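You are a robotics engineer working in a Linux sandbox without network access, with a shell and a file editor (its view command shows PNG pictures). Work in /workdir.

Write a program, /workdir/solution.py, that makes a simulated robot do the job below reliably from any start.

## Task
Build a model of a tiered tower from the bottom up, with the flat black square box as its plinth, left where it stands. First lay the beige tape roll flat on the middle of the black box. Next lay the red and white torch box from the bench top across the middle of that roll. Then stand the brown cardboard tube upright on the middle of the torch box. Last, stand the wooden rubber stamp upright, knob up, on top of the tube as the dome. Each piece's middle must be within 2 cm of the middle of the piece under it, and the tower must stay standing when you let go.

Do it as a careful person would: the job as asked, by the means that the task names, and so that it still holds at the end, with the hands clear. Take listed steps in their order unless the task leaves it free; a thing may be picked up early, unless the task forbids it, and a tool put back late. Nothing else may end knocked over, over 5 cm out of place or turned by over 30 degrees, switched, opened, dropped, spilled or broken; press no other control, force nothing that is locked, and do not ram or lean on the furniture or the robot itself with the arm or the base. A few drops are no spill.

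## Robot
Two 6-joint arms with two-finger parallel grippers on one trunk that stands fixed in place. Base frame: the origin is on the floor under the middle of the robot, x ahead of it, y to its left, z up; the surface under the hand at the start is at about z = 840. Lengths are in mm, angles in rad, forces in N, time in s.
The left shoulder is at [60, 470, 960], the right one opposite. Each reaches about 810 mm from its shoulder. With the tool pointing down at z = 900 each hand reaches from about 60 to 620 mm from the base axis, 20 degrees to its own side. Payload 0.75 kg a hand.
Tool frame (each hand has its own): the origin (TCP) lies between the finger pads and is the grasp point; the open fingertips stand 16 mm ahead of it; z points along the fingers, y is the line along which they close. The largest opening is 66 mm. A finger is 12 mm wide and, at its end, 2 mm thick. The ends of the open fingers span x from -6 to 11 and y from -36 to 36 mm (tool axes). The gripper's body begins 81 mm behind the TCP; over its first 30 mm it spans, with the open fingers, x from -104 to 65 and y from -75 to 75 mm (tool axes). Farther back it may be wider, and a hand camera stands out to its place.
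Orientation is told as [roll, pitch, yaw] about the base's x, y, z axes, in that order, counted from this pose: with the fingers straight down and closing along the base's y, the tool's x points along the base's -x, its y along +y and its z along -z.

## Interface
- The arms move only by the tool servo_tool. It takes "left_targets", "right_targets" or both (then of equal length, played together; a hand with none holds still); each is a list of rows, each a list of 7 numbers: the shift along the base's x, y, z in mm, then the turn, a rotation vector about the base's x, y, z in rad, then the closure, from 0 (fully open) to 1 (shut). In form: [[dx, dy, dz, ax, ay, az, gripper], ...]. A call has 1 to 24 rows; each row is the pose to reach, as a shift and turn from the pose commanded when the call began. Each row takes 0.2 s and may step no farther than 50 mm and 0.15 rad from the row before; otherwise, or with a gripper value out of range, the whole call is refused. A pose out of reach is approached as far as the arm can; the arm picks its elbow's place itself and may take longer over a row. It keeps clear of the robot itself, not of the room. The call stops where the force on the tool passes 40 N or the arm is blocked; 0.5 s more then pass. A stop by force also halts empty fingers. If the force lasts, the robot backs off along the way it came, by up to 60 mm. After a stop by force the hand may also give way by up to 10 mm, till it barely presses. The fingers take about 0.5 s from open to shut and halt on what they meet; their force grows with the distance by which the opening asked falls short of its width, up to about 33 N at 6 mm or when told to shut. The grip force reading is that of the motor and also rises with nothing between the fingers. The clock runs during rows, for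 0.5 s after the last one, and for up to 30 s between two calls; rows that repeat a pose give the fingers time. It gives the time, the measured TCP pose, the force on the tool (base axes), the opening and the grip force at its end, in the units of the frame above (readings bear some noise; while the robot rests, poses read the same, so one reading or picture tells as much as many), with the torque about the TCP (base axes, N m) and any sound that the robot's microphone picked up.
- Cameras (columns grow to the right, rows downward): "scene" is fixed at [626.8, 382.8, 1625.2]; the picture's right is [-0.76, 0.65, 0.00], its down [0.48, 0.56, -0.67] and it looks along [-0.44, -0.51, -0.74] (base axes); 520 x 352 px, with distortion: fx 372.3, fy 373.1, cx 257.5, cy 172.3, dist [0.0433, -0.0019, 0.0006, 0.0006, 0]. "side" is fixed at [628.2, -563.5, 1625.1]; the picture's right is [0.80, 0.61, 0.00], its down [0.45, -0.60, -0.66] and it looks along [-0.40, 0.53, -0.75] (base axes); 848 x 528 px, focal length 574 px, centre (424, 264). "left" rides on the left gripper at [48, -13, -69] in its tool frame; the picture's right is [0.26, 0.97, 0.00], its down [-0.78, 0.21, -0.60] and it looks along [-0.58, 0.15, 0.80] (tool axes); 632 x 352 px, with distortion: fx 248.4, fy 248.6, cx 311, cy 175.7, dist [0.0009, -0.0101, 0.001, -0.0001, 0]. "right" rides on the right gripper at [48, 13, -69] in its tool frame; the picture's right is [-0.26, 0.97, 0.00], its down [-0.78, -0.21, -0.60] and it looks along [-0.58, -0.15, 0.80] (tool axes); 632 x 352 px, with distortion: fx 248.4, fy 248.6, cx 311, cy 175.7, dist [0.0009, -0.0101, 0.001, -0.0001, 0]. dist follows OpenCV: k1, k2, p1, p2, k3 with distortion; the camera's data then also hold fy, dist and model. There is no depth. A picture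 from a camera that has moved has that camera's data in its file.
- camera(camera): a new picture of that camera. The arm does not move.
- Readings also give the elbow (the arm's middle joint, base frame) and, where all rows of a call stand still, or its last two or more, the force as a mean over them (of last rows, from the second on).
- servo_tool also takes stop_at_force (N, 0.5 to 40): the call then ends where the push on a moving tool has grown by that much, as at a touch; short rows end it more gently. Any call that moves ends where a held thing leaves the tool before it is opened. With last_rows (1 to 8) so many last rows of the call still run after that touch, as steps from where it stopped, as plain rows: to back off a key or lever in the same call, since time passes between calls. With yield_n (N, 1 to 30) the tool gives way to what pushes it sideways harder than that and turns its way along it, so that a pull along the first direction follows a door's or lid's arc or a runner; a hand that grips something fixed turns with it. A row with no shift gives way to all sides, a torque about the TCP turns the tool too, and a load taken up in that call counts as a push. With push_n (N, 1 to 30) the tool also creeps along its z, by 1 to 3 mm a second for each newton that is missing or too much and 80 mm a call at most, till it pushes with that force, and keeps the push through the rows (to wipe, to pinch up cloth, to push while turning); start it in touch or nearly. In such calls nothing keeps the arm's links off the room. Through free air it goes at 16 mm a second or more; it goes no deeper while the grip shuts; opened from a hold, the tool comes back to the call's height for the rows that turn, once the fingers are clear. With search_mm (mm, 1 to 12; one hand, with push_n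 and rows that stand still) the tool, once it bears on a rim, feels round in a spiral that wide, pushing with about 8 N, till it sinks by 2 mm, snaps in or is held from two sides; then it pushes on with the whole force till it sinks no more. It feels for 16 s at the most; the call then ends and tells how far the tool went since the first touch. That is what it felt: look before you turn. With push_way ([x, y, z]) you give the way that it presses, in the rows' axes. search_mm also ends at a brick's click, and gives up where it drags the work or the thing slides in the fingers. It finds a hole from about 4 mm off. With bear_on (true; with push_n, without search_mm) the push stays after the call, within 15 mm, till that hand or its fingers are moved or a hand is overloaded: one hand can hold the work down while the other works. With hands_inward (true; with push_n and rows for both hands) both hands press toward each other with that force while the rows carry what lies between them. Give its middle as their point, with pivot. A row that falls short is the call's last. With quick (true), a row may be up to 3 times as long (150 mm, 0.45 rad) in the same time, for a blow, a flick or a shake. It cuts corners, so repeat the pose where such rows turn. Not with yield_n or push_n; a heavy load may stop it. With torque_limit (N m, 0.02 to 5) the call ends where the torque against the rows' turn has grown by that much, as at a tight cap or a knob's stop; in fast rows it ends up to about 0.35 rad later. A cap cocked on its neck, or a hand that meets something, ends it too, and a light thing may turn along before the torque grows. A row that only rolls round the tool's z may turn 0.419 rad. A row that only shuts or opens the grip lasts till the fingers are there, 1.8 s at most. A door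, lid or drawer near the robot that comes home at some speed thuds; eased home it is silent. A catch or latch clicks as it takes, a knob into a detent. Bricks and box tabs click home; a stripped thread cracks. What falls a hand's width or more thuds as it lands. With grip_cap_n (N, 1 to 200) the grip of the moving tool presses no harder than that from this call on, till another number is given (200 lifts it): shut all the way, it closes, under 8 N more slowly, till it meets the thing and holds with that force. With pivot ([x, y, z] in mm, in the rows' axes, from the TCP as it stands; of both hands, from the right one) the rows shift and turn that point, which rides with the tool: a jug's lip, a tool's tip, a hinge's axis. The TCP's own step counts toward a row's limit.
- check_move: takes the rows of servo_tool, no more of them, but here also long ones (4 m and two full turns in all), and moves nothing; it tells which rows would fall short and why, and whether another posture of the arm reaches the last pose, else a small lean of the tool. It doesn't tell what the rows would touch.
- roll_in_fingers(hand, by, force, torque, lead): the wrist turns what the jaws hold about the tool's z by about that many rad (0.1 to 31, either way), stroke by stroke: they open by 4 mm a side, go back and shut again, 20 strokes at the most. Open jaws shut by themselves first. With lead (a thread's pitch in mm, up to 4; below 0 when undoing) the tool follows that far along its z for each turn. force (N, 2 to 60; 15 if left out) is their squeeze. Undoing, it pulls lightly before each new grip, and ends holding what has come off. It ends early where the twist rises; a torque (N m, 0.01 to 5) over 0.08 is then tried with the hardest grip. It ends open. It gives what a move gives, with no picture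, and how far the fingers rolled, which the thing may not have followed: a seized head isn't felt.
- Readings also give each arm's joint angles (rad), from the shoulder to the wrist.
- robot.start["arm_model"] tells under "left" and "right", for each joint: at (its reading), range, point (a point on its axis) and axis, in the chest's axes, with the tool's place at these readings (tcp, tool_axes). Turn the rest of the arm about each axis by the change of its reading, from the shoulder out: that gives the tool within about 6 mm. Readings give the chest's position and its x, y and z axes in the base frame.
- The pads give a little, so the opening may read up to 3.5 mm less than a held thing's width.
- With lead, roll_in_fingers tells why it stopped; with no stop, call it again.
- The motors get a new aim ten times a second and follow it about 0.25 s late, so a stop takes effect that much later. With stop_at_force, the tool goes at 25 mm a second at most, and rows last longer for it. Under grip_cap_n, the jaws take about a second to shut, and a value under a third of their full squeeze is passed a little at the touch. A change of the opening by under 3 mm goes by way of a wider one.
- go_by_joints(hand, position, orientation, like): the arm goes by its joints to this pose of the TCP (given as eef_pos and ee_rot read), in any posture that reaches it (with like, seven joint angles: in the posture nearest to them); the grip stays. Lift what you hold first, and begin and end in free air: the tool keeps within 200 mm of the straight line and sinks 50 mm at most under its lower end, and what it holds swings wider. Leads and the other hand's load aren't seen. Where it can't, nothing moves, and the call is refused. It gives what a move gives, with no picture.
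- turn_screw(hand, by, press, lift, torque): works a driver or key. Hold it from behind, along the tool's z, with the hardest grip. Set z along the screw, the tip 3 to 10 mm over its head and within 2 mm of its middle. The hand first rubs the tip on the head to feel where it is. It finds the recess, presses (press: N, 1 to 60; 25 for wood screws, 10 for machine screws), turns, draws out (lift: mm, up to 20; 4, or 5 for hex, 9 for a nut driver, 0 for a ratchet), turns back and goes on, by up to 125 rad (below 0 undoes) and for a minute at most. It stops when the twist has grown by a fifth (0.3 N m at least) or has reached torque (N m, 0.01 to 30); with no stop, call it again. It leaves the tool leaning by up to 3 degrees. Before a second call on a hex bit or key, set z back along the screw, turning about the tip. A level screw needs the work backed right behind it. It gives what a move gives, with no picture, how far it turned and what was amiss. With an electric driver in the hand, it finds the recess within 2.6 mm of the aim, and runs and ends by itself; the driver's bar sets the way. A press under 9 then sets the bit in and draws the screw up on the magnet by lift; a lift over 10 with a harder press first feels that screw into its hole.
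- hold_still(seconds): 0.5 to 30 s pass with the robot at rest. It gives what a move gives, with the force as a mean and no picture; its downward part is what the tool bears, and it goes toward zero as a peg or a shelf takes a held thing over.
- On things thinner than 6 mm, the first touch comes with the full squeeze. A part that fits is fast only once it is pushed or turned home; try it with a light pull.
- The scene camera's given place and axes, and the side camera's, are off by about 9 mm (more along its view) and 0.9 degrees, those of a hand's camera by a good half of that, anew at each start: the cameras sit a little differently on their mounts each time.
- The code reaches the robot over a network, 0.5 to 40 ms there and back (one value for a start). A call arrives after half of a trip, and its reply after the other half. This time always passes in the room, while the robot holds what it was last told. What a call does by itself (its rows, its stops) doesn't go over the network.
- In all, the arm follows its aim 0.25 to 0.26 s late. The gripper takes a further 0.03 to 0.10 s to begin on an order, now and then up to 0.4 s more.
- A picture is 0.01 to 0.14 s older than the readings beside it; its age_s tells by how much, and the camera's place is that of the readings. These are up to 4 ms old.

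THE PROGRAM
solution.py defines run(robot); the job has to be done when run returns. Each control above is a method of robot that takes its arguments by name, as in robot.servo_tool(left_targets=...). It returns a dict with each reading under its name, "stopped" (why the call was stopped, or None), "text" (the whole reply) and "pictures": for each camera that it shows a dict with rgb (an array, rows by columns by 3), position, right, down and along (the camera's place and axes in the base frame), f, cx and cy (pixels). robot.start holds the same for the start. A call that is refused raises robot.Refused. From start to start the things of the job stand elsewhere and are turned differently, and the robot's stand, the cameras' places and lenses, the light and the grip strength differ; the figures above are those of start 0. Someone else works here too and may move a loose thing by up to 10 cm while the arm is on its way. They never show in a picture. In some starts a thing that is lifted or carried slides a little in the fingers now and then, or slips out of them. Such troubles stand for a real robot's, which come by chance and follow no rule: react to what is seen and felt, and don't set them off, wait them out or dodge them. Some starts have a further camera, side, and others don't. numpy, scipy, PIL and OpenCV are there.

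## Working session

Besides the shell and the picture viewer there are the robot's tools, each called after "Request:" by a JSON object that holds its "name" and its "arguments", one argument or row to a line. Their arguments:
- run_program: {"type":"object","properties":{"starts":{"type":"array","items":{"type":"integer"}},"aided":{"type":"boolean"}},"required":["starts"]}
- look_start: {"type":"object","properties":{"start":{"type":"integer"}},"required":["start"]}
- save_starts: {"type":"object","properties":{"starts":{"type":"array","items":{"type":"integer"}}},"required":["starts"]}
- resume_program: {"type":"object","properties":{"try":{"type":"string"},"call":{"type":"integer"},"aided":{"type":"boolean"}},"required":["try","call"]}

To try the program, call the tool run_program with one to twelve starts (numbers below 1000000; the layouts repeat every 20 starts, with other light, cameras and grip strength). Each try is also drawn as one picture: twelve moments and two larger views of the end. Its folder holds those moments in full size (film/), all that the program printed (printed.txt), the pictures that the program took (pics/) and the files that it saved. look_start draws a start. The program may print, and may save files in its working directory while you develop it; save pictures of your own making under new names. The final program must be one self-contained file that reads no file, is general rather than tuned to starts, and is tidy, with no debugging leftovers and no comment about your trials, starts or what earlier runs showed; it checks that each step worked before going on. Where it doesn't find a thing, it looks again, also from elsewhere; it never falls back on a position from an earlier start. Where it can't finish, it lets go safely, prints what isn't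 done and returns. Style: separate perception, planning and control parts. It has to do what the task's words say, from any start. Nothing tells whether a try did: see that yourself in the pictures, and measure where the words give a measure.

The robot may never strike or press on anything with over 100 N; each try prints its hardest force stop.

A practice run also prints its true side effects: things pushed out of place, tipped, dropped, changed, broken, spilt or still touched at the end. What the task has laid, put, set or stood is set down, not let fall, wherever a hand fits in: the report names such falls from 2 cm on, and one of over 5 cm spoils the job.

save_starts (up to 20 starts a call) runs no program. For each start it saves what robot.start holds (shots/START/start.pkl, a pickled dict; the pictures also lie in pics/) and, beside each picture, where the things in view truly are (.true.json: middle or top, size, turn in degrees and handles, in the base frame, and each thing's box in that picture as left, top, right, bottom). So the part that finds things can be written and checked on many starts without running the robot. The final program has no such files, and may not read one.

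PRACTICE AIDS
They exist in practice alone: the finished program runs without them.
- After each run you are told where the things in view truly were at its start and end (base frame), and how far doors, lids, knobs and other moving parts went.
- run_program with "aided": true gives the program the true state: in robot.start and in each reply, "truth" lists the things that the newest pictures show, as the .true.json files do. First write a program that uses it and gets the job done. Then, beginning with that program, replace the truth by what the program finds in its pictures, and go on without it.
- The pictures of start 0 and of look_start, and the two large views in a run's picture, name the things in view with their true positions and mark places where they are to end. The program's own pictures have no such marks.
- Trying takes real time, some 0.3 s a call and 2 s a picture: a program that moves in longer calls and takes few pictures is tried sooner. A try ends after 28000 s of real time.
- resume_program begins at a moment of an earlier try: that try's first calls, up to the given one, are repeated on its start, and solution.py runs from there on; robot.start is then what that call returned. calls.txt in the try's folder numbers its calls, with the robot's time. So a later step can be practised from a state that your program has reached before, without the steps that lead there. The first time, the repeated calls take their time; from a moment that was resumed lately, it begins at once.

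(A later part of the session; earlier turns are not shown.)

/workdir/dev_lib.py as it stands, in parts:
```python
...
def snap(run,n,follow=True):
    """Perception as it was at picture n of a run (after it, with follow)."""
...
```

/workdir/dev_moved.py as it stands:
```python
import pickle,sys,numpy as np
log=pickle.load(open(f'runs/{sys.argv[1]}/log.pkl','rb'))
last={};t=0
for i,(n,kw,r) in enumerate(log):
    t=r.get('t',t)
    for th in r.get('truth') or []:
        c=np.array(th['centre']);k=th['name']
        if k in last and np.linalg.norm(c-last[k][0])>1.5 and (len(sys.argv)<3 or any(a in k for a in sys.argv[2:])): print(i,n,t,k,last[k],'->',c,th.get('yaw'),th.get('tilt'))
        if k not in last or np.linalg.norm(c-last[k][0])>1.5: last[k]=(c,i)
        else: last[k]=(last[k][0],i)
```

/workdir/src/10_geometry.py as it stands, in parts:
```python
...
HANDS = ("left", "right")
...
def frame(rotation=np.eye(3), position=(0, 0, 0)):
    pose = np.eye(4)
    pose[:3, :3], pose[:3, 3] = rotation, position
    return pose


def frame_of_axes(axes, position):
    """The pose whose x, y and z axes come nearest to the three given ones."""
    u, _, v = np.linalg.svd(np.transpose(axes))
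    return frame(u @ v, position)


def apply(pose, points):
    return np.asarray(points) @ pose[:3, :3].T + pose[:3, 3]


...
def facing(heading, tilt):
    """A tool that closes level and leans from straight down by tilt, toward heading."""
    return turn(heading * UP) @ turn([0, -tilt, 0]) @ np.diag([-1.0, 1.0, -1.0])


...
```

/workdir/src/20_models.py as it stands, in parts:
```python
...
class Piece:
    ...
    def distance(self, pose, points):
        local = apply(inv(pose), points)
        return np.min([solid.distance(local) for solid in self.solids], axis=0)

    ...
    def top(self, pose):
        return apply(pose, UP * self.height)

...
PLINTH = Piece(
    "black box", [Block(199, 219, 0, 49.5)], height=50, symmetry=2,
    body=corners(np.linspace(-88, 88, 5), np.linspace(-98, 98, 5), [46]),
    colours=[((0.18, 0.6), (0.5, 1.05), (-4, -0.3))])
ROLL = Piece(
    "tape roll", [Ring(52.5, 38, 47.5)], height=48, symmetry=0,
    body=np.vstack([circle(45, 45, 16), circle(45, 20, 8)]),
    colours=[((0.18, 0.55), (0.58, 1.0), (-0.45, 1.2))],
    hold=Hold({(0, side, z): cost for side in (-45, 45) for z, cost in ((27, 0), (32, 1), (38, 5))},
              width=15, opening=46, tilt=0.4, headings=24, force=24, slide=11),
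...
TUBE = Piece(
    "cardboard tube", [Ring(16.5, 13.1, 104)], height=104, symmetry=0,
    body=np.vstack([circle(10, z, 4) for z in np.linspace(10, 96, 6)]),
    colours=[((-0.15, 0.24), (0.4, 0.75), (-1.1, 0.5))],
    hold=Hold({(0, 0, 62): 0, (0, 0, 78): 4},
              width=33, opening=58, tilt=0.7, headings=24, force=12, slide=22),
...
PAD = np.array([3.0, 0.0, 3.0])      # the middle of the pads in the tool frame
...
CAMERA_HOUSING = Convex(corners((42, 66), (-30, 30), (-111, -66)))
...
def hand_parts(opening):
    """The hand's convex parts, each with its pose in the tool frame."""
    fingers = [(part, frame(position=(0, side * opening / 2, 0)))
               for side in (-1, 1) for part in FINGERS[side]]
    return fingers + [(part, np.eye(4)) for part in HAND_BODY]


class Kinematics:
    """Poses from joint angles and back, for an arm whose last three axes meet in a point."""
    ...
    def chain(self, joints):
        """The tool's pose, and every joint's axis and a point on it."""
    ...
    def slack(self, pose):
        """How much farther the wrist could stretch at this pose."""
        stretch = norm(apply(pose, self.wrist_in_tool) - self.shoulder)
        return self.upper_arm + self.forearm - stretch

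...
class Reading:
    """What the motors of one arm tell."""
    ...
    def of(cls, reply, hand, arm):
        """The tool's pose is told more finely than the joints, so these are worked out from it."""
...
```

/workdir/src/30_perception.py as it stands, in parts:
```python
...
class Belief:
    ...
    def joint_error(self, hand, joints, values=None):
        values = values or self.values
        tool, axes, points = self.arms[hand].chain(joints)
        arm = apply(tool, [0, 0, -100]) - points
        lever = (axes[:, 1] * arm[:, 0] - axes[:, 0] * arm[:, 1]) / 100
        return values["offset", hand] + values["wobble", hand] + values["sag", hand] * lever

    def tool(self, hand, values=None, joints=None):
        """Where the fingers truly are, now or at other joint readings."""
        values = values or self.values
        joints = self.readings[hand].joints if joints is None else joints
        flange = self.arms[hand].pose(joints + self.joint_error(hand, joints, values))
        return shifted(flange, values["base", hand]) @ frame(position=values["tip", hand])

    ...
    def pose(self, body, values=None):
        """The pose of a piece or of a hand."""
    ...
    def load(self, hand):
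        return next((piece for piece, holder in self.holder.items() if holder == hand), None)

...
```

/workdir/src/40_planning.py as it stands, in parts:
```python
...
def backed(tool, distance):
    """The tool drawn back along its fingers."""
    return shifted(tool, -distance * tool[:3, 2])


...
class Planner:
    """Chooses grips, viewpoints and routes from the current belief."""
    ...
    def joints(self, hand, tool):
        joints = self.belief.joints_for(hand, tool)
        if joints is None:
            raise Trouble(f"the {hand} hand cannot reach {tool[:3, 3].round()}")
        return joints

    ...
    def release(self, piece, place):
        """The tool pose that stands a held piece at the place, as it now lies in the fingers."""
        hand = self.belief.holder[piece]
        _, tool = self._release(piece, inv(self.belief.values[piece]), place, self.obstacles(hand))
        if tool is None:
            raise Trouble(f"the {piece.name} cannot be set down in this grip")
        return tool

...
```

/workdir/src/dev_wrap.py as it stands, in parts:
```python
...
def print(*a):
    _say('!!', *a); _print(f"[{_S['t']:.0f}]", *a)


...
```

```bash
cd /workdir; sed -n 1,75p runs/010_start213/log.txt | cut -c1-230; python dev_moved.py 010_start213 | head -8
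```

```text
[   0.0 #0] FAULT ['x', 'noside']
[   0.0 #0] 001_scene ok:  
[   0.0 #0] FIND black box ['scene'] {'scene'} [ 406.  -105.2  840. ] lean 0
[   0.0 #0] FIND tape roll ['scene'] {'scene'} [336.4 139.5 840. ] lean 0
[   0.0 #0] FIND torch box ['scene'] {'scene'} [ 339.3 -399.4  840. ] lean 0
[   0.0 #0] FIND cardboard tube ['scene'] {'scene'} [484.8  69.2 840. ] lean 0
[   0.0 #0] FIND rubber stamp ['scene'] {'scene'} [ 464.5 -318.5  840. ] lean 0
[   0.0 #0] 002_left ok:blac,tape,card  
[   0.0 #0] 003_right ok:blac,tape,torc,rubb  
[   0.0 #0] PLAN tape roll left tilt 30 head -39 -> -82 flip False [ 1.   0.2  2.1 -0.4  0.4  0.8] [ 1.   0.8  0.9  0.3  1.  -0.5] cpu 23.9
[   0.0 #0] == take tape roll
[  33.9 #1]   move right by [-49.1 -98.4 -93.6] err [-2.3 -1.5  5. ] 1.2deg dq [ -242.  -630.   984.   237.  -774. -1431.] eq [-21.  -9. -10.  30.  30. -35.] F [8.5, 7.1, 4.1] op 65.9
[  35.0 #3] 004_right ok:blac,tape,torc,card,rubb  
[  41.5 #4]   move left by [ -60.9  208.6 -112.9] err [0.3 1.2 9.7] 1.0deg dq [-147. -991. 1750.   -8. -933. -950.] eq [-16. -16. -18.  19.  26. -23.] F [6.4, -11.0, 4.4] op 65.9
[  42.5 #6] 005_left ok:blac,tape,card  
[  45.9 #7]   move left by [ 55.1 -92.3 -56.2] err [-2.7  3.7 -9.3] 1.5deg dq [ 138.  266.   15. -354. -548.  578.] eq [ -3.  11.  14.  14.  -3. -14.] F [2.5, -0.3, 7.2] op 65.9
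[  46.9 #8]   fingers left [46] -> 46.2 0.1
[  47.9 #10] 006_left ok:blac,tape,card  
[  50.3 #11]   move left by [ 15.2 -12.1 -15.6] err [-1.3  0.3 -1.7] 0.3deg dq [-20.  75. -21. -39. -78.  34.] eq [ 1.  1.  4.  5. -3. -4.] F [-8.0, 9.9, 1.4] op 46.2
[  51.3 #13] 007_left ok:blac,tape,card  
[  53.5 #14]   move left by [ 12.7  -8.3 -22.4] err [-0.7 -0.1 -0.6] 0.3deg dq [-17.  86. -20. -46. -64.  42.] eq [ 1.  1. -1.  7.  3. -9.] F [-7.2, 10.3, 2.4] op 46.2
[  54.5 #16] 008_left ok:blac,tape,card  
[  56.5 #17]   move left by [  9.3  -5.8 -18.6] err [-0.1  0.9 -0.9] 0.5deg dq [-16.  66. -13. -33. -59.  19.] eq [  3.   0.   5. -27.  -2.  31.] F [-7.4, 10.1, 2.8] op 46.2
[  57.5 #19] 009_left ok:blac,tape,card  
[  60.1 #20]   fingers left [20 13  0] -> 17.6 22.3
[  61.9 #21]   move left by [-0.4 -0.6 34.9] err [-0.3 -2.   2.4] 0.7deg dq [  -0.  -73.  -43.  102.  106. -114.] eq [ 1. -4. -1.  5. -7. -6.] F [-0.7, -1.1, -11.3] op 17.0
[  62.9 #23] 010_left ok:tape  tape[-0.  -0.6  2.5] lean 3.4/2 inhand[20.9 43.5 26.1]
[  62.9 #23] == stand tape roll
[  67.4 #24]   move left by [-0.5 -0.8 49.9] err [ 0.7 -0.3  0.6] 0.5deg dq [  -0.  -82.  -86.   85.  158. -101.] eq [  3.   2.  -5. -12.   6.  15.] F [1.6, 1.1, -11.0] op 16.9
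[  71.1 #25]   move left by [  56.5 -216.5    4.9] err [ -0.4  -1.3 -15. ] 1.9deg dq [  -21.   839. -1371.   524.   592. -1008.] eq [ -5.  38. -25.  22.  16.  -5.] F [-20.1, 29.7, -7.6] op 16.9
[  72.2 #28] 011_right ok:blac,tape,torc,rubb  tape[-2.  -2.   1.4] lean 3.4/3 inhand[21.2 43.3 28. ]
[  72.2 #28] 012_left ok:tape  tape[-1.5 -1.5  0.8] lean 2.7/3 inhand[21.7 43.5 27.3]
[  76.1 #29] !! Taking stock: the left hand was stopped: stopped in row 7 (left hand): the force on the tool passed its limit at 40 N (the readings are from after the stop); the commanded pose is now the measured one.
[  76.1 #29] == make_safe 
[  77.1 #30] == _put_back tape roll
[  81.0 #31] !! Taking stock: the left hand was stopped: stopped in row 4 (left hand): the force on the tool passed its limit at 40 N (the readings are from after the stop); the commanded pose is now the measured one.
[  81.0 #31] == make_safe 
[  82.0 #32] == _put_back tape roll
[  87.9 #33]   move left by [-59.2 210.3  80.4] err [ 1.6 -2.7  3.6] 1.0deg dq [   5. -889. 1131. -391. -305.  797.] eq [  7.   9. -21. -17.  14.   3.] F [9.3, -12.7, 3.5] op 16.3
[  89.7 #34]   move left by [  -0.7    4.3 -113.5] err [-3.3  2.7 -3.7] 0.6deg dq [  -7.  121.  255.  -71. -369.  116.] eq [ 2. -2. 13.  3. -0. -0.] F [1.6, -2.2, 6.2] op 16.3
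[  90.7 #36] 013_left ok:tape  tape[-1.1  0.2  4.6] lean 4.5/4 inhand[18.5 42.9 29.1]
[  92.7 #37]   move left by [  4.1  -3.  -29.9] err [-1.6  2.  -1.9] 0.2deg dq [ -4.  99. -45.   9.  26.  11.] eq [ 2. -2. 10. -7. -4. 10.] F [-7.1, 10.7, 0.4] op 16.3
[  93.8 #39] 014_left ok:tape  tape[-0.6  0.2  4.7] lean 0.2/2 inhand[18.3 42.9 29.3]
[  96.6 #40]   move left by [  1.5  -1.7 -11.5] err [ 2.1 -1.3  4.1] 0.7deg dq [ -1.  30.   3. -13. -31.  17.] eq [-0. -6. -4. -8. -1.  5.] F [-3.8, 2.5, 7.1] op 15.9
[  96.6 #40] == _let_go tape roll
[  98.3 #41]   fingers left [15. 20. 26. 46.] -> 46.1 0.0
[ 100.7 #42]   move left by [-26.4  17.1  73.6] err [ 0.8 -0.9  2.6] 0.5deg dq [  35. -212.    2.   49.  211.  -39.] eq [ -5.  -4.  -4.  11.  -1. -13.] F [1.8, 0.4, -9.7] op 46.1
[ 101.6 #43]   fingers left [66.] -> 65.8 0.0
[ 102.7 #46] 015_right ok:blac,tape,torc,card,rubb  tape[-1.4 -4.1  2.6]
[ 102.7 #46] 016_left ok:blac,tape,card  
[ 106.9 #47]   move left by [-26.8  17.5  73.5] err [ 0.3 -2.5  2.1] 0.4deg dq [  43. -166.  -70.   23.  240.  -16.] eq [  1.   4. -10.   3.   2.  -5.] F [1.0, -0.3, -8.7] op 65.8
[ 108.2 #48]   move left by [-0.5  2.4 23.5] err [ 0.4 -0.   1. ] 0.1deg dq [ -1. -17. -63.   6.  82. -15.] eq [-0.  0. -3. -2.  3.  0.] F [0.0, -0.8, -8.7] op 65.8
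[ 108.2 #48]   fingers left [66.] -> 65.8 0.0
[ 108.2 #48]   fingers right [66.] -> 65.9 0.1
[ 108.2 #48] PLAN tape roll left tilt 30 head -53 -> -34 flip False [ 0.7  0.2  2.1  0.4  0.4 -0.5] [ 1.   0.8  0.9 -0.2  1.   0.5] cpu 24.8
[ 108.2 #48] == take tape roll
[ 137.2 #49]   move right by [-38.   50.8  -7.5] err [ 0.2  0.7 -8.2] 1.7deg dq [ 501.   42.   -1. -457.  -86.  927.] eq [-6. 27.  1. 11.  0. -6.] F [-0.3, -4.3, 3.6] op 65.9
[ 138.2 #51] 017_right ok:blac,tape,torc,card,rubb  
[ 142.4 #52]   move left by [-38.7  85.4 -64.2] err [-0.2 -0.2  4.1] 0.8deg dq [-138. -145.  310.  180.   32. -370.] eq [ -1. -12.  -2.   3.   1.  -4.] F [6.5, -12.5, 1.4] op 65.8
[ 143.4 #54] 018_left ok:blac,tape,card  
[ 146.8 #55]   move left by [126.2 -24.7 -50. ] err [-2.3  0.3 -8.7] 1.9deg dq [-297.  242.   22.  259. -564. -553.] eq [-0. 22. -2.  5. 13. -1.] F [0.2, 0.0, 7.5] op 65.8
[ 147.9 #56]   fingers left [46] -> 46.1 0.0
[ 148.9 #58] 019_left ok:blac,card MISSED:tape tape[-81.  -53.4   1.5]
[ 148.9 #58] FIND tape roll ['left'] {'left'} [424.3 208.  840.7] lean 0
[ 148.9 #58] !! Taking stock: the tape roll has moved.
[ 148.9 #58] == make_safe 
[ 156.9 #60]   move left by [-23.7  29.3  70.7] err [ 1.3 -0.   4. ] 0.7deg dq [ -40. -217.  -35.  -40.  254.   31.] eq [-3. -7. -4.  2. -1. -1.] F [0.4, -3.0, -9.9] op 46.1
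[ 158.5 #61]   move left by [-1.2 -0.  41. ] err [-0.2  0.   0.8] 0.4deg dq [   2.  -24. -122.  -27.  155.   40.] eq [ 2. -4.  2. -3. -4.  1.] F [1.2, -0.2, -10.0] op 46.1
[ 159.2 #62]   fingers left [66.] -> 66.1 0.0
[ 159.2 #62]   fingers right [66.] -> 65.9 0.1
[ 159.2 #62] PLAN tape roll left tilt 30 head -30 -> -82 flip False [ 0.8  0.2  2.  -0.3  0.4  0.5] [ 1.   0.8  0.9  0.3  1.  -0.5] cpu 18.0
[ 159.2 #62] == take tape roll
[ 181.0 #63]   move right by [ 40.9 -49.    7.9] err [-0.9  0.1  5.2] 1.2deg dq [-460.  -53.   13.  400.   42. -888.] eq [ -8. -17.  -1.  16.   2. -10.] F [5.8, 7.6, -1.7] op 65.9
[ 182.1 #65] 020_right ok:blac,tape,torc,card,rubb  
[ 186.3 #66]   move left by [-35.4  21.  -65.4] err [ 2.2  0.2 -2.9] 0.8deg dq [ 115.   87.   69. -198.  142.  478.] eq [-5. 16. -7. -1.  5. -5.] F [1.9, -0.3, 5.0] op 66.1
20 servo_tool 60.1 beige tape roll (array([339., 154., 864.]), 19) -> [336. 155. 865.] 129.0 1
21 servo_tool 61.9 beige tape roll (array([336., 155., 865.]), 20) -> [336. 154. 902.] 129.0 1
24 servo_tool 67.4 beige tape roll (array([336., 154., 902.]), 23) -> [338. 153. 953.] 129.0 2
25 servo_tool 71.1 beige tape roll (array([338., 153., 953.]), 24) -> [412. -89. 939.] 84.0 3
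29 servo_tool 76.1 beige tape roll (array([412., -89., 939.]), 28) -> [415. -90. 934.] 84.0 3
31 servo_tool 81.0 beige tape roll (array([415., -90., 934.]), 30) -> [415. -79. 935.] 87.0 4
33 servo_tool 87.9 beige tape roll (array([415., -79., 935.]), 32) -> [ 344.  150. 1020.] 124.0 5
34 servo_tool 89.7 beige tape roll (array([ 344.,  150., 1020.]), 33) -> [337. 155. 902.] 124.0 4
```

```bash
cd /workdir && cat > dev_force.py <<'E'
from dev_lib import *
for f in sorted(glob.glob('runs/0*/log.pkl')):
    if not any(f.startswith('runs/'+b) for b in sys.argv[1:]): continue
    log=pickle.load(open(f,'rb'));st=log[0][2]
    chest=frame_of_axes(st['chest axes'],st['chest position']);out=f.split('/')[1]
    for h in HANDS:
        arm=Kinematics(st['arm_model'][h],chest);T=[];rows=[]
        for n,kw,r in log[1:]:
            if n=='servo_tool' and h+'_targets' in kw:
                q=Reading.of(r,h,arm).joints;tool,ax,pt=arm.chain(q);F=np.array(r[h+'_contact_force']);M=np.array(r[h+'_wrist_torque'])
                tau=np.cross(ax,(tool[:3,3]-pt)/1000)@F+ax@M;T.append(tau);rows.append((norm(F),arm.slack(tool)))
        T=np.array(T);rows=np.array(rows);i=rows[:,0].argmax()
        out+=f" | {h[0]} t2 {T[:,1].min():.1f}..{T[:,1].max():.1f} t3 {T[:,2].min():.1f}..{T[:,2].max():.1f} t5 {T[:,4].min():.2f}..{T[:,4].max():.2f} Fmax {rows[i,0]:.0f}@{rows[i,1]:.0f}"
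    print(out)
E
export OMP_NUM_THREADS=1; python dev_force.py 008 009 010
```

```text
008_start0 | l t2 -6.1..5.2 t3 -7.2..8.3 t5 -5.02..5.68 Fmax 30@40 | r t2 -7.0..5.2 t3 -7.6..7.6 t5 -5.65..5.52 Fmax 31@43
008_start102 | l t2 -8.1..5.0 t3 -8.5..8.2 t5 -5.37..5.41 Fmax 30@56 | r t2 -6.0..5.2 t3 -5.6..7.4 t5 -3.82..5.23 Fmax 27@70
008_start103 | l t2 -4.3..5.1 t3 -6.3..7.0 t5 -4.02..4.05 Fmax 23@109 | r t2 -7.1..5.1 t3 -8.3..7.5 t5 -4.68..5.24 Fmax 29@50
008_start104 | l t2 -8.6..4.7 t3 -9.2..7.5 t5 -5.26..5.01 Fmax 29@54 | r t2 -4.5..5.6 t3 -5.6..7.7 t5 -4.28..5.49 Fmax 30@29
008_start105 | l t2 -3.0..5.3 t3 -7.7..8.7 t5 -6.38..6.31 Fmax 35@40 | r t2 -4.2..5.1 t3 -6.3..6.8 t5 -4.68..4.64 Fmax 28@53
008_start106 | l t2 -7.5..4.8 t3 -8.0..6.9 t5 -4.63..4.88 Fmax 27@51 | r t2 -5.5..4.7 t3 -7.2..7.7 t5 -5.80..6.08 Fmax 33@45
008_start107 | l t2 -3.3..5.1 t3 -6.8..7.7 t5 -5.53..5.20 Fmax 31@52 | r t2 -6.5..4.7 t3 -6.7..7.9 t5 -5.26..5.52 Fmax 30@48
008_start108 | l t2 -7.5..5.0 t3 -8.1..7.0 t5 -5.34..5.25 Fmax 30@51 | r t2 -6.8..4.7 t3 -7.4..7.0 t5 -5.21..5.03 Fmax 30@54
008_start109 | l t2 -4.6..5.0 t3 -5.8..6.7 t5 -3.70..4.31 Fmax 21@112 | r t2 -7.8..4.9 t3 -8.3..7.2 t5 -4.92..5.18 Fmax 31@46
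008_start111 | l t2 -4.6..7.1 t3 -5.6..7.1 t5 -3.42..5.17 Fmax 29@39 | r t2 -0.8..2.9 t3 -5.5..6.4 t5 -3.71..4.13 Fmax 24@52
009_start102 | l t2 -3.8..5.7 t3 -7.1..8.1 t5 -5.46..5.31 Fmax 31@54 | r t2 -3.9..5.0 t3 -6.2..8.0 t5 -5.84..6.05 Fmax 32@27
009_start104 | l t2 -4.0..4.9 t3 -6.5..7.4 t5 -5.00..4.95 Fmax 28@55 | r t2 -4.4..5.9 t3 -5.8..7.8 t5 -4.80..5.35 Fmax 32@44
009_start105 | l t2 -9.0..5.7 t3 -9.3..7.4 t5 -6.56..5.69 Fmax 36@41 | r t2 -3.5..5.4 t3 -6.6..7.9 t5 -5.80..5.54 Fmax 32@47
009_start110 | l t2 -8.0..5.2 t3 -8.5..8.1 t5 -5.52..5.56 Fmax 30@56 | r t2 -3.7..4.8 t3 -7.3..7.9 t5 -5.86..5.84 Fmax 33@45
009_start112 | l t2 -7.2..4.8 t3 -7.2..8.6 t5 -5.41..5.91 Fmax 30@52 | r t2 -6.7..4.9 t3 -7.7..8.0 t5 -4.76..5.95 Fmax 30@29
009_start113 | l t2 -4.0..5.8 t3 -5.6..6.6 t5 -3.90..4.67 Fmax 31@48 | r t2 -6.0..6.1 t3 -6.8..6.2 t5 -3.86..4.60 Fmax 22@49
009_start114 | l t2 -5.8..5.3 t3 -6.8..6.7 t5 -3.32..4.02 Fmax 22@80 | r t2 -5.2..4.6 t3 -6.2..7.7 t5 -4.77..5.51 Fmax 31@56
009_start115 | l t2 -6.0..4.7 t3 -6.5..7.0 t5 -4.46..5.01 Fmax 26@71 | r t2 -4.2..5.1 t3 -6.5..7.7 t5 -5.11..5.26 Fmax 30@54
009_start116 | l t2 -3.6..5.2 t3 -6.2..7.2 t5 -5.06..5.32 Fmax 30@37 | r t2 -6.6..4.9 t3 -7.2..7.1 t5 -4.31..5.05 Fmax 27@63
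009_start117 | l t2 -4.9..5.2 t3 -6.7..7.8 t5 -5.28..5.63 Fmax 30@34 | r t2 -5.5..4.1 t3 -6.1..7.1 t5 -5.21..5.26 Fmax 28@54
009_start118 | l t2 -5.1..5.2 t3 -5.2..8.6 t5 -3.56..5.85 Fmax 31@39 | r t2 -6.9..5.1 t3 -7.6..7.5 t5 -5.04..5.42 Fmax 31@48
009_start119 | l t2 -6.9..5.1 t3 -7.6..7.6 t5 -5.24..5.19 Fmax 31@55 | r t2 -3.9..5.5 t3 -6.2..8.1 t5 -5.25..5.74 Fmax 32@44
010_start200 | l t2 -4.0..5.4 t3 -6.1..7.3 t5 -4.48..5.25 Fmax 27@60 | r t2 -3.0..4.8 t3 -6.5..8.1 t5 -4.51..5.89 Fmax 28@40
010_start201 | l t2 -4.2..5.0 t3 -5.0..7.8 t5 -3.37..5.92 Fmax 28@39 | r t2 -2.6..4.9 t3 -6.9..8.0 t5 -5.74..5.95 Fmax 31@49
010_start202 | l t2 -7.8..5.1 t3 -8.4..7.8 t5 -5.22..5.06 Fmax 30@55 | r t2 -5.7..5.1 t3 -6.6..7.3 t5 -5.44..5.42 Fmax 31@37
010_start203 | l t2 -5.3..4.1 t3 -5.6..7.7 t5 -3.96..4.24 Fmax 23@117 | r t2 -2.4..4.2 t3 -6.3..7.9 t5 -4.98..5.47 Fmax 30@57
010_start204 | l t2 -6.5..4.8 t3 -7.0..7.2 t5 -4.82..5.88 Fmax 28@24 | r t2 -3.8..5.8 t3 -5.2..6.7 t5 -4.01..5.26 Fmax 31@20
010_start205 | l t2 -8.4..5.4 t3 -8.9..8.7 t5 -4.18..6.04 Fmax 32@40 | r t2 -4.8..4.9 t3 -7.0..8.2 t5 -5.84..5.88 Fmax 32@46
010_start206 | l t2 -5.7..4.5 t3 -5.8..5.3 t5 -4.95..3.45 Fmax 29@55 | r t2 -4.1..4.5 t3 -6.2..7.7 t5 -5.04..5.55 Fmax 27@64
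010_start207 | l t2 -7.5..4.8 t3 -7.8..7.5 t5 -5.19..5.08 Fmax 30@54 | r t2 -2.4..4.3 t3 -6.3..7.6 t5 -4.74..5.31 Fmax 28@43
010_start208 | l t2 -3.1..4.8 t3 -7.0..7.6 t5 -5.84..5.58 Fmax 32@36 | r t2 -2.9..4.8 t3 -6.2..7.5 t5 -5.25..5.13 Fmax 30@45
010_start209 | l t2 -5.3..4.9 t3 -5.4..6.6 t5 -3.23..4.18 Fmax 20@144 | r t2 -2.7..4.5 t3 -6.4..7.8 t5 -5.25..5.25 Fmax 31@51
010_start211 | l t2 -4.3..7.1 t3 -7.4..6.8 t5 -5.47..4.54 Fmax 30@45 | r t2 -3.4..4.2 t3 -4.9..7.0 t5 -3.83..5.21 Fmax 30@21
010_start213 | l t2 -9.1..5.2 t3 -9.3..8.1 t5 -5.93..6.94 Fmax 37@11 | r t2 -6.5..4.2 t3 -6.3..6.2 t5 -4.05..4.46 Fmax 23@75
```

```bash
cd /workdir && cat > /tmp/a.py <<'E'
import sys;sys.path.insert(0,'/workdir')
from dev_lib import *
log=pickle.load(open('runs/010_start213/log.pkl','rb'));st=log[0][2];h='left'
chest=frame_of_axes(st['chest axes'],st['chest position']);arm=Kinematics(st['arm_model'][h],chest)
print(arm.upper_arm,arm.forearm,arm.wrist_in_tool,arm.shoulder)
for i,(n,kw,r) in enumerate(log):
    if n in('servo_tool','hold_still') and (20<i<34 or 78<i<100):
        q=Reading.of(r,h,arm).joints;tool,ax,pt=arm.chain(q);F=np.array(r[h+'_contact_force'])
        print(i,n,q,round(arm.slack(tool)),F,round(norm(F)),r[h+'_wrist_torque'],np.cross(ax,(tool[:3,3]-pt)/1000)[:3]@F,np.cross(ax,(pt[4]-pt)/1000)[:3]@F)
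per,pic,tr=snap('010_start213',10);pl=Planner(per);b=per.belief;per.homes={TUBE:np.array([486,83,840.])}
place=PLINTH.top(b.pose(PLINTH));rel=pl.release(ROLL,place);print(arm.slack(rel),pl.joints(h,rel),arm.slack(arm.pose(pl.joints(h,rel))),np.degrees(b.joint_error(h,pl.joints(h,rel))),b.values['tip',h],b.values['base',h],np.degrees(np.arccos(-rel[2,2])))
E
export OMP_NUM_THREADS=1; python /tmp/a.py
```

```text
305.827042623768 300.05609475563006 [  -0.12   -0.01 -199.82] [ 59.9 470.  960.1]
21 servo_tool [ 1.01  0.1   2.07 -0.36  0.51  0.69] 247 [ -0.7  -1.1 -11.3] 11 [-0.38, -0.13, -0.12] [0.52 4.83 3.67] [0.4  3.87 2.71]
22 hold_still [ 1.01  0.1   2.07 -0.35  0.51  0.68] 247 [ -0.2  -0.9 -11.6] 12 [-0.34, -0.14, -0.09] [0.3  4.95 3.74] [0.22 3.98 2.77]
24 servo_tool [ 1.01  0.02  1.98 -0.28  0.67  0.59] 226 [  1.6   1.1 -11. ] 11 [-0.31, -0.14, -0.06] [-0.84  4.74  4.06] [-0.65  3.7   3.02]
25 servo_tool [ 0.99  0.89  0.58  0.26  1.28 -0.42] 11 [-20.1  29.7  -7.6] 37 [-0.2, -0.15, 0.09] [2.05 5.19 8.22] [ 0.23 -1.77  1.26]
26 hold_still [ 0.99  0.9   0.58  0.27  1.28 -0.42] 11 [-19.8  29.2  -8.3] 36 [-0.27, -0.16, 0.09] [2.03 5.66 8.36] [ 0.23 -1.26  1.44]
29 servo_tool [ 0.99  0.9   0.6   0.26  1.26 -0.43] 12 [ 0.5 -1.5 -0.4] 2 [-0.1, -0.01, 0.04] [ 0.19  0.24 -0.09] [0.23 0.48 0.16]
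30 hold_still [ 0.99  0.89  0.6   0.26  1.25 -0.43] 12 [0.3 0.2 0.1] 0 [-0.1, -0.08, 0.04] [-0.23 -0.06 -0.04] [-0.21 -0.06 -0.03]
31 servo_tool [ 0.99  0.86  0.66  0.23  1.24 -0.37] 16 [-18.8  26.8  -7.9] 34 [-0.26, -0.15, 0.13] [1.99 5.47 8.33] [ 0.5  -1.01  1.85]
32 hold_still [ 0.99  0.86  0.66  0.23  1.24 -0.37] 16 [-18.7  26.9  -8. ] 34 [-0.19, -0.17, 0.15] [1.91 5.55 8.36] [ 0.42 -0.95  1.86]
33 servo_tool [ 1.   -0.02  1.77 -0.17  0.95  0.43] 178 [  9.3 -12.7   3.5] 16 [0.2, 0.31, 0.06] [ 0.03 -0.41 -4.95] [-0.33  2.69 -1.85]
79 servo_tool [ 0.78  0.23  2.02 -0.38  0.44  0.67] 234 [-10.8   8.8   1.9] 14 [0.25, 0.23, 0.16] [0.18 0.32 4.42] [ 0.48 -1.93  2.17]
80 hold_still [ 0.78  0.23  2.02 -0.38  0.43  0.67] 234 [-9.2  8.4  3.2] 13 [0.23, 0.21, 0.13] [-0.16 -0.39  3.48] [ 0.18 -2.27  1.6 ]
82 servo_tool [ 0.78  0.24  2.01 -0.37  0.43  0.66] 233 [-7.5  8.   3.1] 11 [0.26, 0.25, 0.05] [-0.54 -0.48  2.96] [-0.17 -2.11  1.33]
83 servo_tool [ 0.77  0.16  1.97 -0.3   0.54  0.59] 222 [ -0.4   1.1 -11. ] 11 [-0.29, -0.2, -0.09] [-0.26  5.06  4.17] [-0.18  3.85  2.96]
84 hold_still [ 0.78  0.17  1.96 -0.3   0.54  0.59] 221 [  0.1   0.  -11.5] 12 [-0.28, -0.16, -0.08] [-0.03  5.24  3.97] [-0.03  4.18  2.92]
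86 servo_tool [ 0.78  0.04  1.73 -0.18  0.88  0.45] 170 [  0.3  -1.5 -10.7] 11 [-0.24, -0.23, -0.03] [0.43 5.   3.85] [0.31 4.22 3.07]
87 servo_tool [ 0.98  0.46  1.08  0.26  1.18 -0.45] 58 [-13.   19.8 -10. ] 26 [-0.22, -0.19, 0.16] [1.   3.91 7.78] [-0.12 -1.07  2.8 ]
88 servo_tool [ 1.    0.76  0.79  0.24  1.15 -0.44] 26 [-15.9  24.5  -5.3] 30 [0.27, 0.3, -0.13] [1.29 3.13 6.95] [ 0.02 -2.44  1.38]
89 hold_still [ 1.    0.76  0.78  0.24  1.15 -0.43] 26 [-14.4  23.4  -6. ] 28 [0.27, 0.29, -0.11] [0.79 3.59 6.91] [-0.34 -1.74  1.59]
92 servo_tool [ 1.    0.83  0.75  0.25  1.16 -0.43] 23 [-18.3  27.   -6.7] 33 [-0.22, -0.19, 0.05] [1.95 4.99 8.4 ] [ 0.4  -1.34  2.07]
93 hold_still [ 1.    0.83  0.74  0.25  1.17 -0.43] 23 [-17.4  25.1  -6.1] 31 [-0.19, -0.18, 0.11] [2.03 4.56 7.79] [ 0.55 -1.35  1.87]
96 servo_tool [ 0.99  0.83  0.8   0.27  1.11 -0.45] 27 [ 13.6 -20.   14.3] 28 [0.82, 0.28, 0.0] [ -1.39  -9.98 -10.09] [-0.21 -4.56 -4.67]
97 hold_still [ 0.99  0.83  0.8   0.27  1.11 -0.45] 27 [ 12.  -19.2  10.9] 25 [0.76, 0.26, 0.0] [-0.74 -7.75 -8.52] [ 0.29 -2.88 -3.64]
24.253246249469726 [ 0.99  0.84  0.78  0.26  1.11 -0.45] 25.545753069751186 [ 0.84 -0.26 -0.09 -1.3  -0.65 -1.39] [-0.52 -0.42  2.66] [ 0.14 -0.22  0.3 ] 27.736360721761937
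```

```bash
cd /workdir && cat > /tmp/a.py <<'E'
import sys;sys.path.insert(0,'/workdir')
from dev_lib import *
for z in (27,32,35,38):
    print(z,[(t,round(min(part.distance(apply(inv(backed(g,back)@place),ROLL.skin)).min() for part,place in hand_parts(46)+[(CAMERA_HOUSING,np.eye(4))] for back in (0,15,30)),1)) for t in range(15,55,5) for g in [frame(facing(0,np.radians(t)),(0,45,z))@frame(position=-PAD)]])
E
export OMP_NUM_THREADS=1; python /tmp/a.py; grep -h -A14 "INJECTED" runs/010_start202/log.txt runs/010_start200/log.txt | cut -c1-200; grep -B12 -A25 "was stopped" runs/010_start206/log.txt | cut -c1-200
```

```text
27 [(15, np.float64(6.0)), (20, np.float64(3.6)), (25, np.float64(2.0)), (30, np.float64(-1.3)), (35, np.float64(-5.0)), (40, np.float64(-8.7)), (45, np.float64(-12.3)), (50, np.float64(-14.5))]
32 [(15, np.float64(8.8)), (20, np.float64(6.6)), (25, np.float64(4.5)), (30, np.float64(3.3)), (35, np.float64(-0.2)), (40, np.float64(-3.8)), (45, np.float64(-7.3)), (50, np.float64(-10.8))]
35 [(15, np.float64(9.3)), (20, np.float64(8.2)), (25, np.float64(6.4)), (30, np.float64(4.5)), (35, np.float64(2.7)), (40, np.float64(-0.9)), (45, np.float64(-4.3)), (50, np.float64(-7.8))]
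38 [(15, np.float64(9.2)), (20, np.float64(9.3)), (25, np.float64(7.9)), (30, np.float64(6.4)), (35, np.float64(4.5)), (40, np.float64(2.1)), (45, np.float64(-1.4)), (50, np.float64(-4.8))]
[ 214.8 #108] !! INJECTED let-go ['card', 'hover']
[ 219.6 #112] 042_right ok:blac,tape,torc,card  card[-0.7 -0.9  2.5] lean 0.8/0 inhand[67.6 -0.7 77.3]
[ 219.6 #112] 043_left ok:card,rubb  card[-0.5 -0.4  2.1] lean 0.7/0 inhand[68.6  0.6 78. ]
[ 223.8 #113]   move left by [ 0.   0.  -2.7] err [ 1.  -1.3  2.7] 0.5deg dq [ -0.  -1.  11.   0. -10.   0.] eq [ 0.  2. -8.  0. -3. -1.] F [6.9, -8.5, 12.3] op 31.5
[ 224.8 #116] 044_right ok:blac,tape,torc,card  card[-0.9  0.1  2.2] lean 0.4/0 inhand[69.5  0.4 77. ]
[ 224.8 #116] 045_left ok:card,rubb  card[-0.8  0.3  2.2] lean 0.4/0 inhand[69.7  0.6 77. ]
[ 224.8 #116] == _let_go cardboard tube
[ 228.2 #117]   fingers left [30. 36. 42. 58.] -> 58.2 0.0
[ 230.6 #118]   move left by [-33.9  39.   60.9] err [0.6 1.  3.4] 0.2deg dq [   0. -170.   49.    0.  121.    0.] eq [ -1.   2. -14.  -2.  13.   2.] F [8.0, -10.6, 1.9] op 58.2
[ 231.5 #119]   fingers left [66.] -> 65.7 0.1
[ 232.5 #122] 046_right ok:blac,tape,torc,card  
[ 232.5 #122] 047_left ok:card,rubb  
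[ 232.5 #122] PLAN rubber stamp right tilt 50 head 2 -> 52 flip False [ 0.5  0.3  1.9 -1.4  0.4  1.7] [0.9 0.3 1.  0.  0.9 0. ] cpu 4.1
[ 232.5 #122] == take rubber stamp
[ 241.4 #123]   move left by [-128.8   94.4  -10.8] err [-0.6  0.7 11.6] 1.4deg dq [ 141. -498.  597.  -92.  -44.  154.] eq [  2. -10. -20.  -4.   7.  -3.] F [8.3, -10.2, 10.0] op 65.7
--
[ 204.7 #103] !! INJECTED let-go ['card', 'lift']
[ 208.7 #106] 041_left ok:blac,card  card[1.3 0.9 1.2] lean 1.3/1 inhand[61.1  2.6 86. ]
[ 208.7 #106] !! Taking stock: the cardboard tube has slid in the fingers.
[ 208.7 #106] == make_safe 
[ 211.9 #107] == _put_back cardboard tube
[ 213.0 #109] 042_left ok:blac,card  card[0.8 1.4 1. ] lean 1.3/1 inhand[61.1  2.6 86. ]
[ 215.6 #110]   move left by [-3.4  2.3 -4.6] err [ 1.7 -2.   3.4] 0.7deg dq [ -6.  -3.  15.  36.  -5. -24.] eq [ 0. -0. -8.  2. -2. -9.] F [14.0, -13.4, -2.4] op 31.9
[ 215.6 #110] == _let_go cardboard tube
[ 217.3 #111]   fingers left [31. 36. 42. 58.] -> 57.7 0.1
[ 219.7 #112]   move left by [-41.1  21.5  65.2] err [ 1.3 -0.8  2.8] 0.3deg dq [  30. -210.   60.   23.  153.  -16.] eq [  2.   3. -13.  -6.  11.   8.] F [12.9, -11.9, 0.9] op 57.7
[ 220.7 #113]   fingers left [66.] -> 65.7 0.1
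[ 221.7 #116] 043_right ok:blac,tape,torc,card,rubb  
[ 221.7 #116] 044_left ok:blac,torc,card  
[ 221.7 #116]   fingers left [66.] -> 65.7 0.1
[ 221.7 #116]   fingers right [66.] -> 65.5 0.0
[ 222.0 #90] 035_right ok:blac,tape,torc,card,rubb  
[ 225.6 #91]   move right by [  2.   14.6 -15.6] err [ 0.8 -1.   1.2] 0.2deg dq [ 38.  24.  30.  32. -82. -28.] eq [-2. -2. -2. -2.  1.  3.] F [2.6, -0.7, 6.8] op 66.1
[ 226.6 #93] 036_right ok:blac,tape,torc,card,rubb  
[ 229.9 #94]   move right by [ -1.   14.9 -25.3] err [-1.1 -0.2  0.6] 0.2deg dq [ 40.  52.  29.  38. -81. -30.] eq [ 0. -6.  6.  1. -3. -4.] F [2.3, -1.9, 6.1] op 66.1
[ 230.9 #96] 037_right ok:blac,tape,torc,rubb  
[ 234.4 #97]   move right by [  1.3  11.6 -18.6] err [ 0.6 -0.3 -0.3] 0.2deg dq [ 30.  47.   9.  34. -58. -20.] eq [ 0.  2. -3. -4.  0.  2.] F [3.8, -0.6, 6.9] op 66.1
[ 235.4 #99] 038_right ok:blac,tape,torc  
[ 239.1 #100]   fingers right [55 48  0] -> 49.8 16.5
[ 240.7 #101]   move right by [ 0.2 -0.4 34.9] err [ 0.4  0.4 -0.5] 0.2deg dq [ -0. -72. -38. -48.  88.  82.] eq [ 2.  2. -2. -1. -1. -2.] F [-0.2, -0.1, -11.9] op 49.8
[ 241.7 #103] 039_right ok:blac,tape,torc,card  torc[1.  1.1 0.8] lean 0.6/0 inhand[14.6 -0.3 23.3]
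[ 241.7 #103] == stand torch box
[ 251.4 #104]   move right by [  0.6  -0.8 109.7] err [1.8 0.9 2.7] 0.5deg dq [  -0. -150. -205.  -90.  298.  214.] eq [-1.  0. -8.  5.  1.  1.] F [-1.5, 1.3, -9.3] op 35.9
[ 252.1 #105] !! Taking stock: the right hand was stopped: stopped in row 1 (right hand): the held thing left the tool; the commanded pose is now the measured one.
[ 252.1 #105] == make_safe 
[ 253.1 #106]   fingers left [66.] -> 66.0 0.3
[ 254.3 #107]   fingers right [66.] -> 66.2 0.0
[ 254.3 #107] == search torch box
[ 258.0 #108]   move left by [  1.9 163.3 198.5] err [ 0.6  0.2 10.8] 1.5deg dq [-256. -151. -648. -461. 1076.  743.] eq [  7.  -1. -33. -13.  10.  -0.] F [2.0, -0.6, -8.0] op 66.0
[ 262.9 #109]   move right by [-80.6 -18.5 166. ] err [0.6 1.2 3. ] 0.9deg dq [ 313. -309. -294. -543.  388. 1584.] eq [ 14.  10. -20. -17.  15.   5.] F [2.3, -0.8, -8.8] op 66.2
[ 263.9 #114] 040_scene ok:blac,tape,card,rubb  
[ 263.9 #114] 041_side ok:blac,tape,card,rubb  
[ 263.9 #114] 042_left ok:blac,card  
[ 263.9 #114] 043_right ok:blac,tape,rubb  
[ 263.9 #114] FIND torch box ['scene', 'side', 'left', 'right'] {'scene', 'side', 'right'} [ 414.5 -316.8  840.2] lean 1
[ 263.9 #114] PLAN torch box right tilt 30 head 93 -> 39 flip False [ 0.2  0.3  2.   0.6  0.9 -1.9] [ 0.9  0.6  1.1 -0.2  0.9  0.3] cpu 11.2
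[ 263.9 #114] == take torch box
[ 297.2 #115]   move left by [  -0.8 -166.4 -197.6] err [ 0.2 -0.1 -9.6] 1.6deg dq [  250.   132.   671.   474. -1080.  -745.] eq [-2. 23.  0.  3.  3.  1.] F [1.0, 1.3, 7.7] op 66.0
[ 298.3 #117] 044_left ok:blac,tape,torc,card,rubb  
[ 303.0 #118]   move right by [ -51.9   -4.4 -194. ] err [-0.3  0.4  2.7] 0.4deg dq [  82. -158.  777.   -8. -532.  142.] eq [ 8. -3. -7. -8.  9.  8.] F [11.8, 5.0, 3.3] op 66.2
[ 304.0 #120] 045_right ok:blac,torc,rubb  
[ 311.3 #121]   move right by [139.5 -11.  -61.8] err [-2.5 -1.1 -9.5] 1.9deg dq [ -511.   586.  -319.   608.   -16. -1988.] eq [-4. 25.  3.  1.  6. -2.] F [-13.9, -0.2, -0.9] op 66.2
[ 311.3 #121]   fingers right [66] -> 66.2 0.1
[ 312.4 #123] 046_right ok:blac,tape,torc,card,rubb  
[ 316.9 #124]   move right by [  1.3  16.7 -15.9] err [ 0.2 -1.1  0.6] 0.2deg dq [ 45.  17.  37.  30. -95. -15.] eq [-4.  1. -3. -1.  6.  2.] F [2.8, -0.9, 6.9] op 66.2
[ 317.9 #126] 047_right ok:blac,tape,torc,card,rubb  
[ 321.5 #127]   move right by [ -1.   14.8 -23.8] err [-0.4  0.8  0.4] 0.3deg dq [ 40.  45.  30.  33. -83. -22.] eq [ 1. -2.  3.  4. -2. -6.] F [1.9, -0.6, 6.2] op 66.2
[ 322.5 #129] 048_right ok:blac,tape,torc,rubb  
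[ 324.7 #130]   move right by [  0.6  10.4 -18.4] err [-0.  -0.8 -0.5] 0.2deg dq [ 28.  43.  11.  27. -58. -12.] eq [-1.  1. -0. -3.  0. -2.] F [1.7, -0.7, 6.3] op 66.2
```

```bash
cd /workdir && for r in 211:core 208:tape 206:torch 204:stamp 203:stamp 205:stamp 201:core; do echo $r; grep INJ runs/010_start${r%:*}/log.txt; python dev_moved.py 010_start${r%:*} ${r#*:} | head -9|cut -c1-150; done
```

```text
211:core
[ 250.8 #111] !! INJECTED let-go ['card', 'leg', 'noside']
107 servo_tool 234.0 empty label core (array([487., 400., 892.]), 106) -> [488. 399. 893.] -117.0 0
108 servo_tool 237.4 empty label core (array([488., 399., 893.]), 107) -> [490. 400. 931.] -117.0 1
111 servo_tool 250.8 empty label core (array([490., 400., 931.]), 110) -> [ 425.  410. 1006.] -117.0 2
112 servo_tool 256.1 empty label core (array([ 425.,  410., 1006.]), 111) -> [493. 395. 856.] -102.0 90
145 servo_tool 334.2 empty label core (array([493., 395., 856.]), 144) -> [493. 395. 858.] -102.0 90
146 servo_tool 335.8 empty label core (array([493., 395., 858.]), 145) -> [494. 394. 893.] -102.0 90
149 servo_tool 351.5 empty label core (array([494., 394., 893.]), 148) -> [496. 392. 945.] -102.0 90
150 servo_tool 356.9 empty label core (array([496., 392., 945.]), 149) -> [ 392.  237. 1153.] 155.0 154
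151 servo_tool 358.4 empty label core (array([ 392.,  237., 1153.]), 150) -> [ 301.  195. 1259.] 142.0 178
208:tape
[  66.9 #24] !! INJECTED let-go ['tape', 'leg']
20 servo_tool 59.7 beige tape roll (array([380., 223., 864.]), 19) -> [377. 222. 864.] -179.0 0
21 servo_tool 61.2 beige tape roll (array([377., 222., 864.]), 20) -> [377. 222. 900.] -179.0 0
24 servo_tool 66.9 beige tape roll (array([377., 222., 900.]), 23) -> [ 379.  220. 1010.] -178.0 0
25 servo_tool 68.8 beige tape roll (array([ 379.,  220., 1010.]), 24) -> [379. 220. 864.] -178.0 0
60 servo_tool 150.2 beige tape roll (array([379., 220., 864.]), 59) -> [376. 221. 864.] -174.0 0
61 servo_tool 151.8 beige tape roll (array([376., 221., 864.]), 60) -> [377. 221. 900.] -174.0 0
64 servo_tool 158.0 beige tape roll (array([377., 221., 900.]), 63) -> [ 381.  219. 1009.] -174.0 5
65 servo_tool 160.7 beige tape roll (array([ 381.,  219., 1009.]), 64) -> [429.  -3. 939.] 156.0 7
66 hold_still 161.7 beige tape roll (array([429.,  -3., 939.]), 65) -> [430.  -4. 940.] 156.0 7
206:torch
[ 147.1 #65] !! INJECTED let-go ['torch', 'leg']
61 servo_tool 136.9 torch box (array([ 414., -324.,  865.]), 60) -> [ 411. -324.  865.] -90.0 0
62 servo_tool 138.5 torch box (array([ 411., -324.,  865.]), 61) -> [ 412. -323.  900.] -90.0 0
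65 servo_tool 147.1 torch box (array([ 412., -323.,  900.]), 64) -> [ 413. -323. 1007.] -90.0 0
66 servo_tool 151.0 torch box (array([ 413., -323., 1007.]), 65) -> [ 414. -323.  865.] -90.0 0
101 servo_tool 240.7 torch box (array([ 414., -323.,  865.]), 100) -> [ 414. -323.  899.] -90.0 0
104 servo_tool 251.4 torch box (array([ 414., -323.,  899.]), 103) -> [ 419. -316.  865.] -87.0 0
134 servo_tool 329.8 torch box (array([ 419., -316.,  865.]), 133) -> [ 417. -315.  899.] -87.0 0
137 servo_tool 340.1 torch box (array([ 417., -315.,  899.]), 136) -> [ 421. -315. 1009.] -87.0 0
138 servo_tool 345.4 torch box (array([ 421., -315., 1009.]), 137) -> [ 402.  -53. 1072.] -153.0 3
204:stamp
[ 368.0 #174] !! INJECTED let-go ['rubb', 'leg']
170 servo_tool 347.1 rubber stamp (array([ 586., -130.,  879.]), 169) -> [ 587. -133.  880.] -90.0 2
171 servo_tool 349.3 rubber stamp (array([ 587., -133.,  880.]), 170) -> [ 589. -130.  915.] -90.0 3
174 servo_tool 368.0 rubber stamp (array([ 589., -130.,  915.]), 173) -> [ 534. -168.  993.] -90.0 3
175 servo_tool 371.9 rubber stamp (array([ 534., -168.,  993.]), 174) -> [ 567. -109.  856.] 31.0 89
203:stamp
[ 285.5 #146] !! INJECTED let-go ['rubb', 'lift']
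146 servo_tool 285.5 rubber stamp (array([ 472., -203.,  879.]), 145) -> [ 475. -203.  919.] -91.0 1
147 servo_tool 289.4 rubber stamp (array([ 475., -203.,  919.]), 146) -> [ 476. -112.  863.] 90.0 107
205:stamp
[ 357.2 #183] !! INJECTED let-go ['rubb', 'hover']
178 servo_tool 339.0 rubber stamp (array([ 537., -235.,  879.]), 177) -> [ 540. -234.  916.] -90.0 1
181 servo_tool 351.9 rubber stamp (array([ 540., -234.,  916.]), 180) -> [ 482. -265.  993.] -90.0 1
182 servo_tool 355.7 rubber stamp (array([ 482., -265.,  993.]), 181) -> [ 390.  -59. 1237.] -38.0 2
183 servo_tool 357.2 rubber stamp (array([ 390.,  -59., 1237.]), 182) -> [ 428.  -11. 1176.] -37.0 0
184 servo_tool 361.2 rubber stamp (array([ 428.,  -11., 1176.]), 183) -> [ 430.  -13. 1131.] -37.0 0
201:core
[ 214.6 #106] !! INJECTED let-go ['card', 'leg']
103 servo_tool 207.0 empty label core (array([532., 193., 892.]), 102) -> [536. 191. 930.] -116.0 0
106 servo_tool 214.6 empty label core (array([536., 191., 930.]), 105) -> [ 380.   33. 1156.] -166.0 1
107 servo_tool 218.7 empty label core (array([ 380.,   33., 1156.]), 106) -> [-226.  714.   16.] -110.0 90
```

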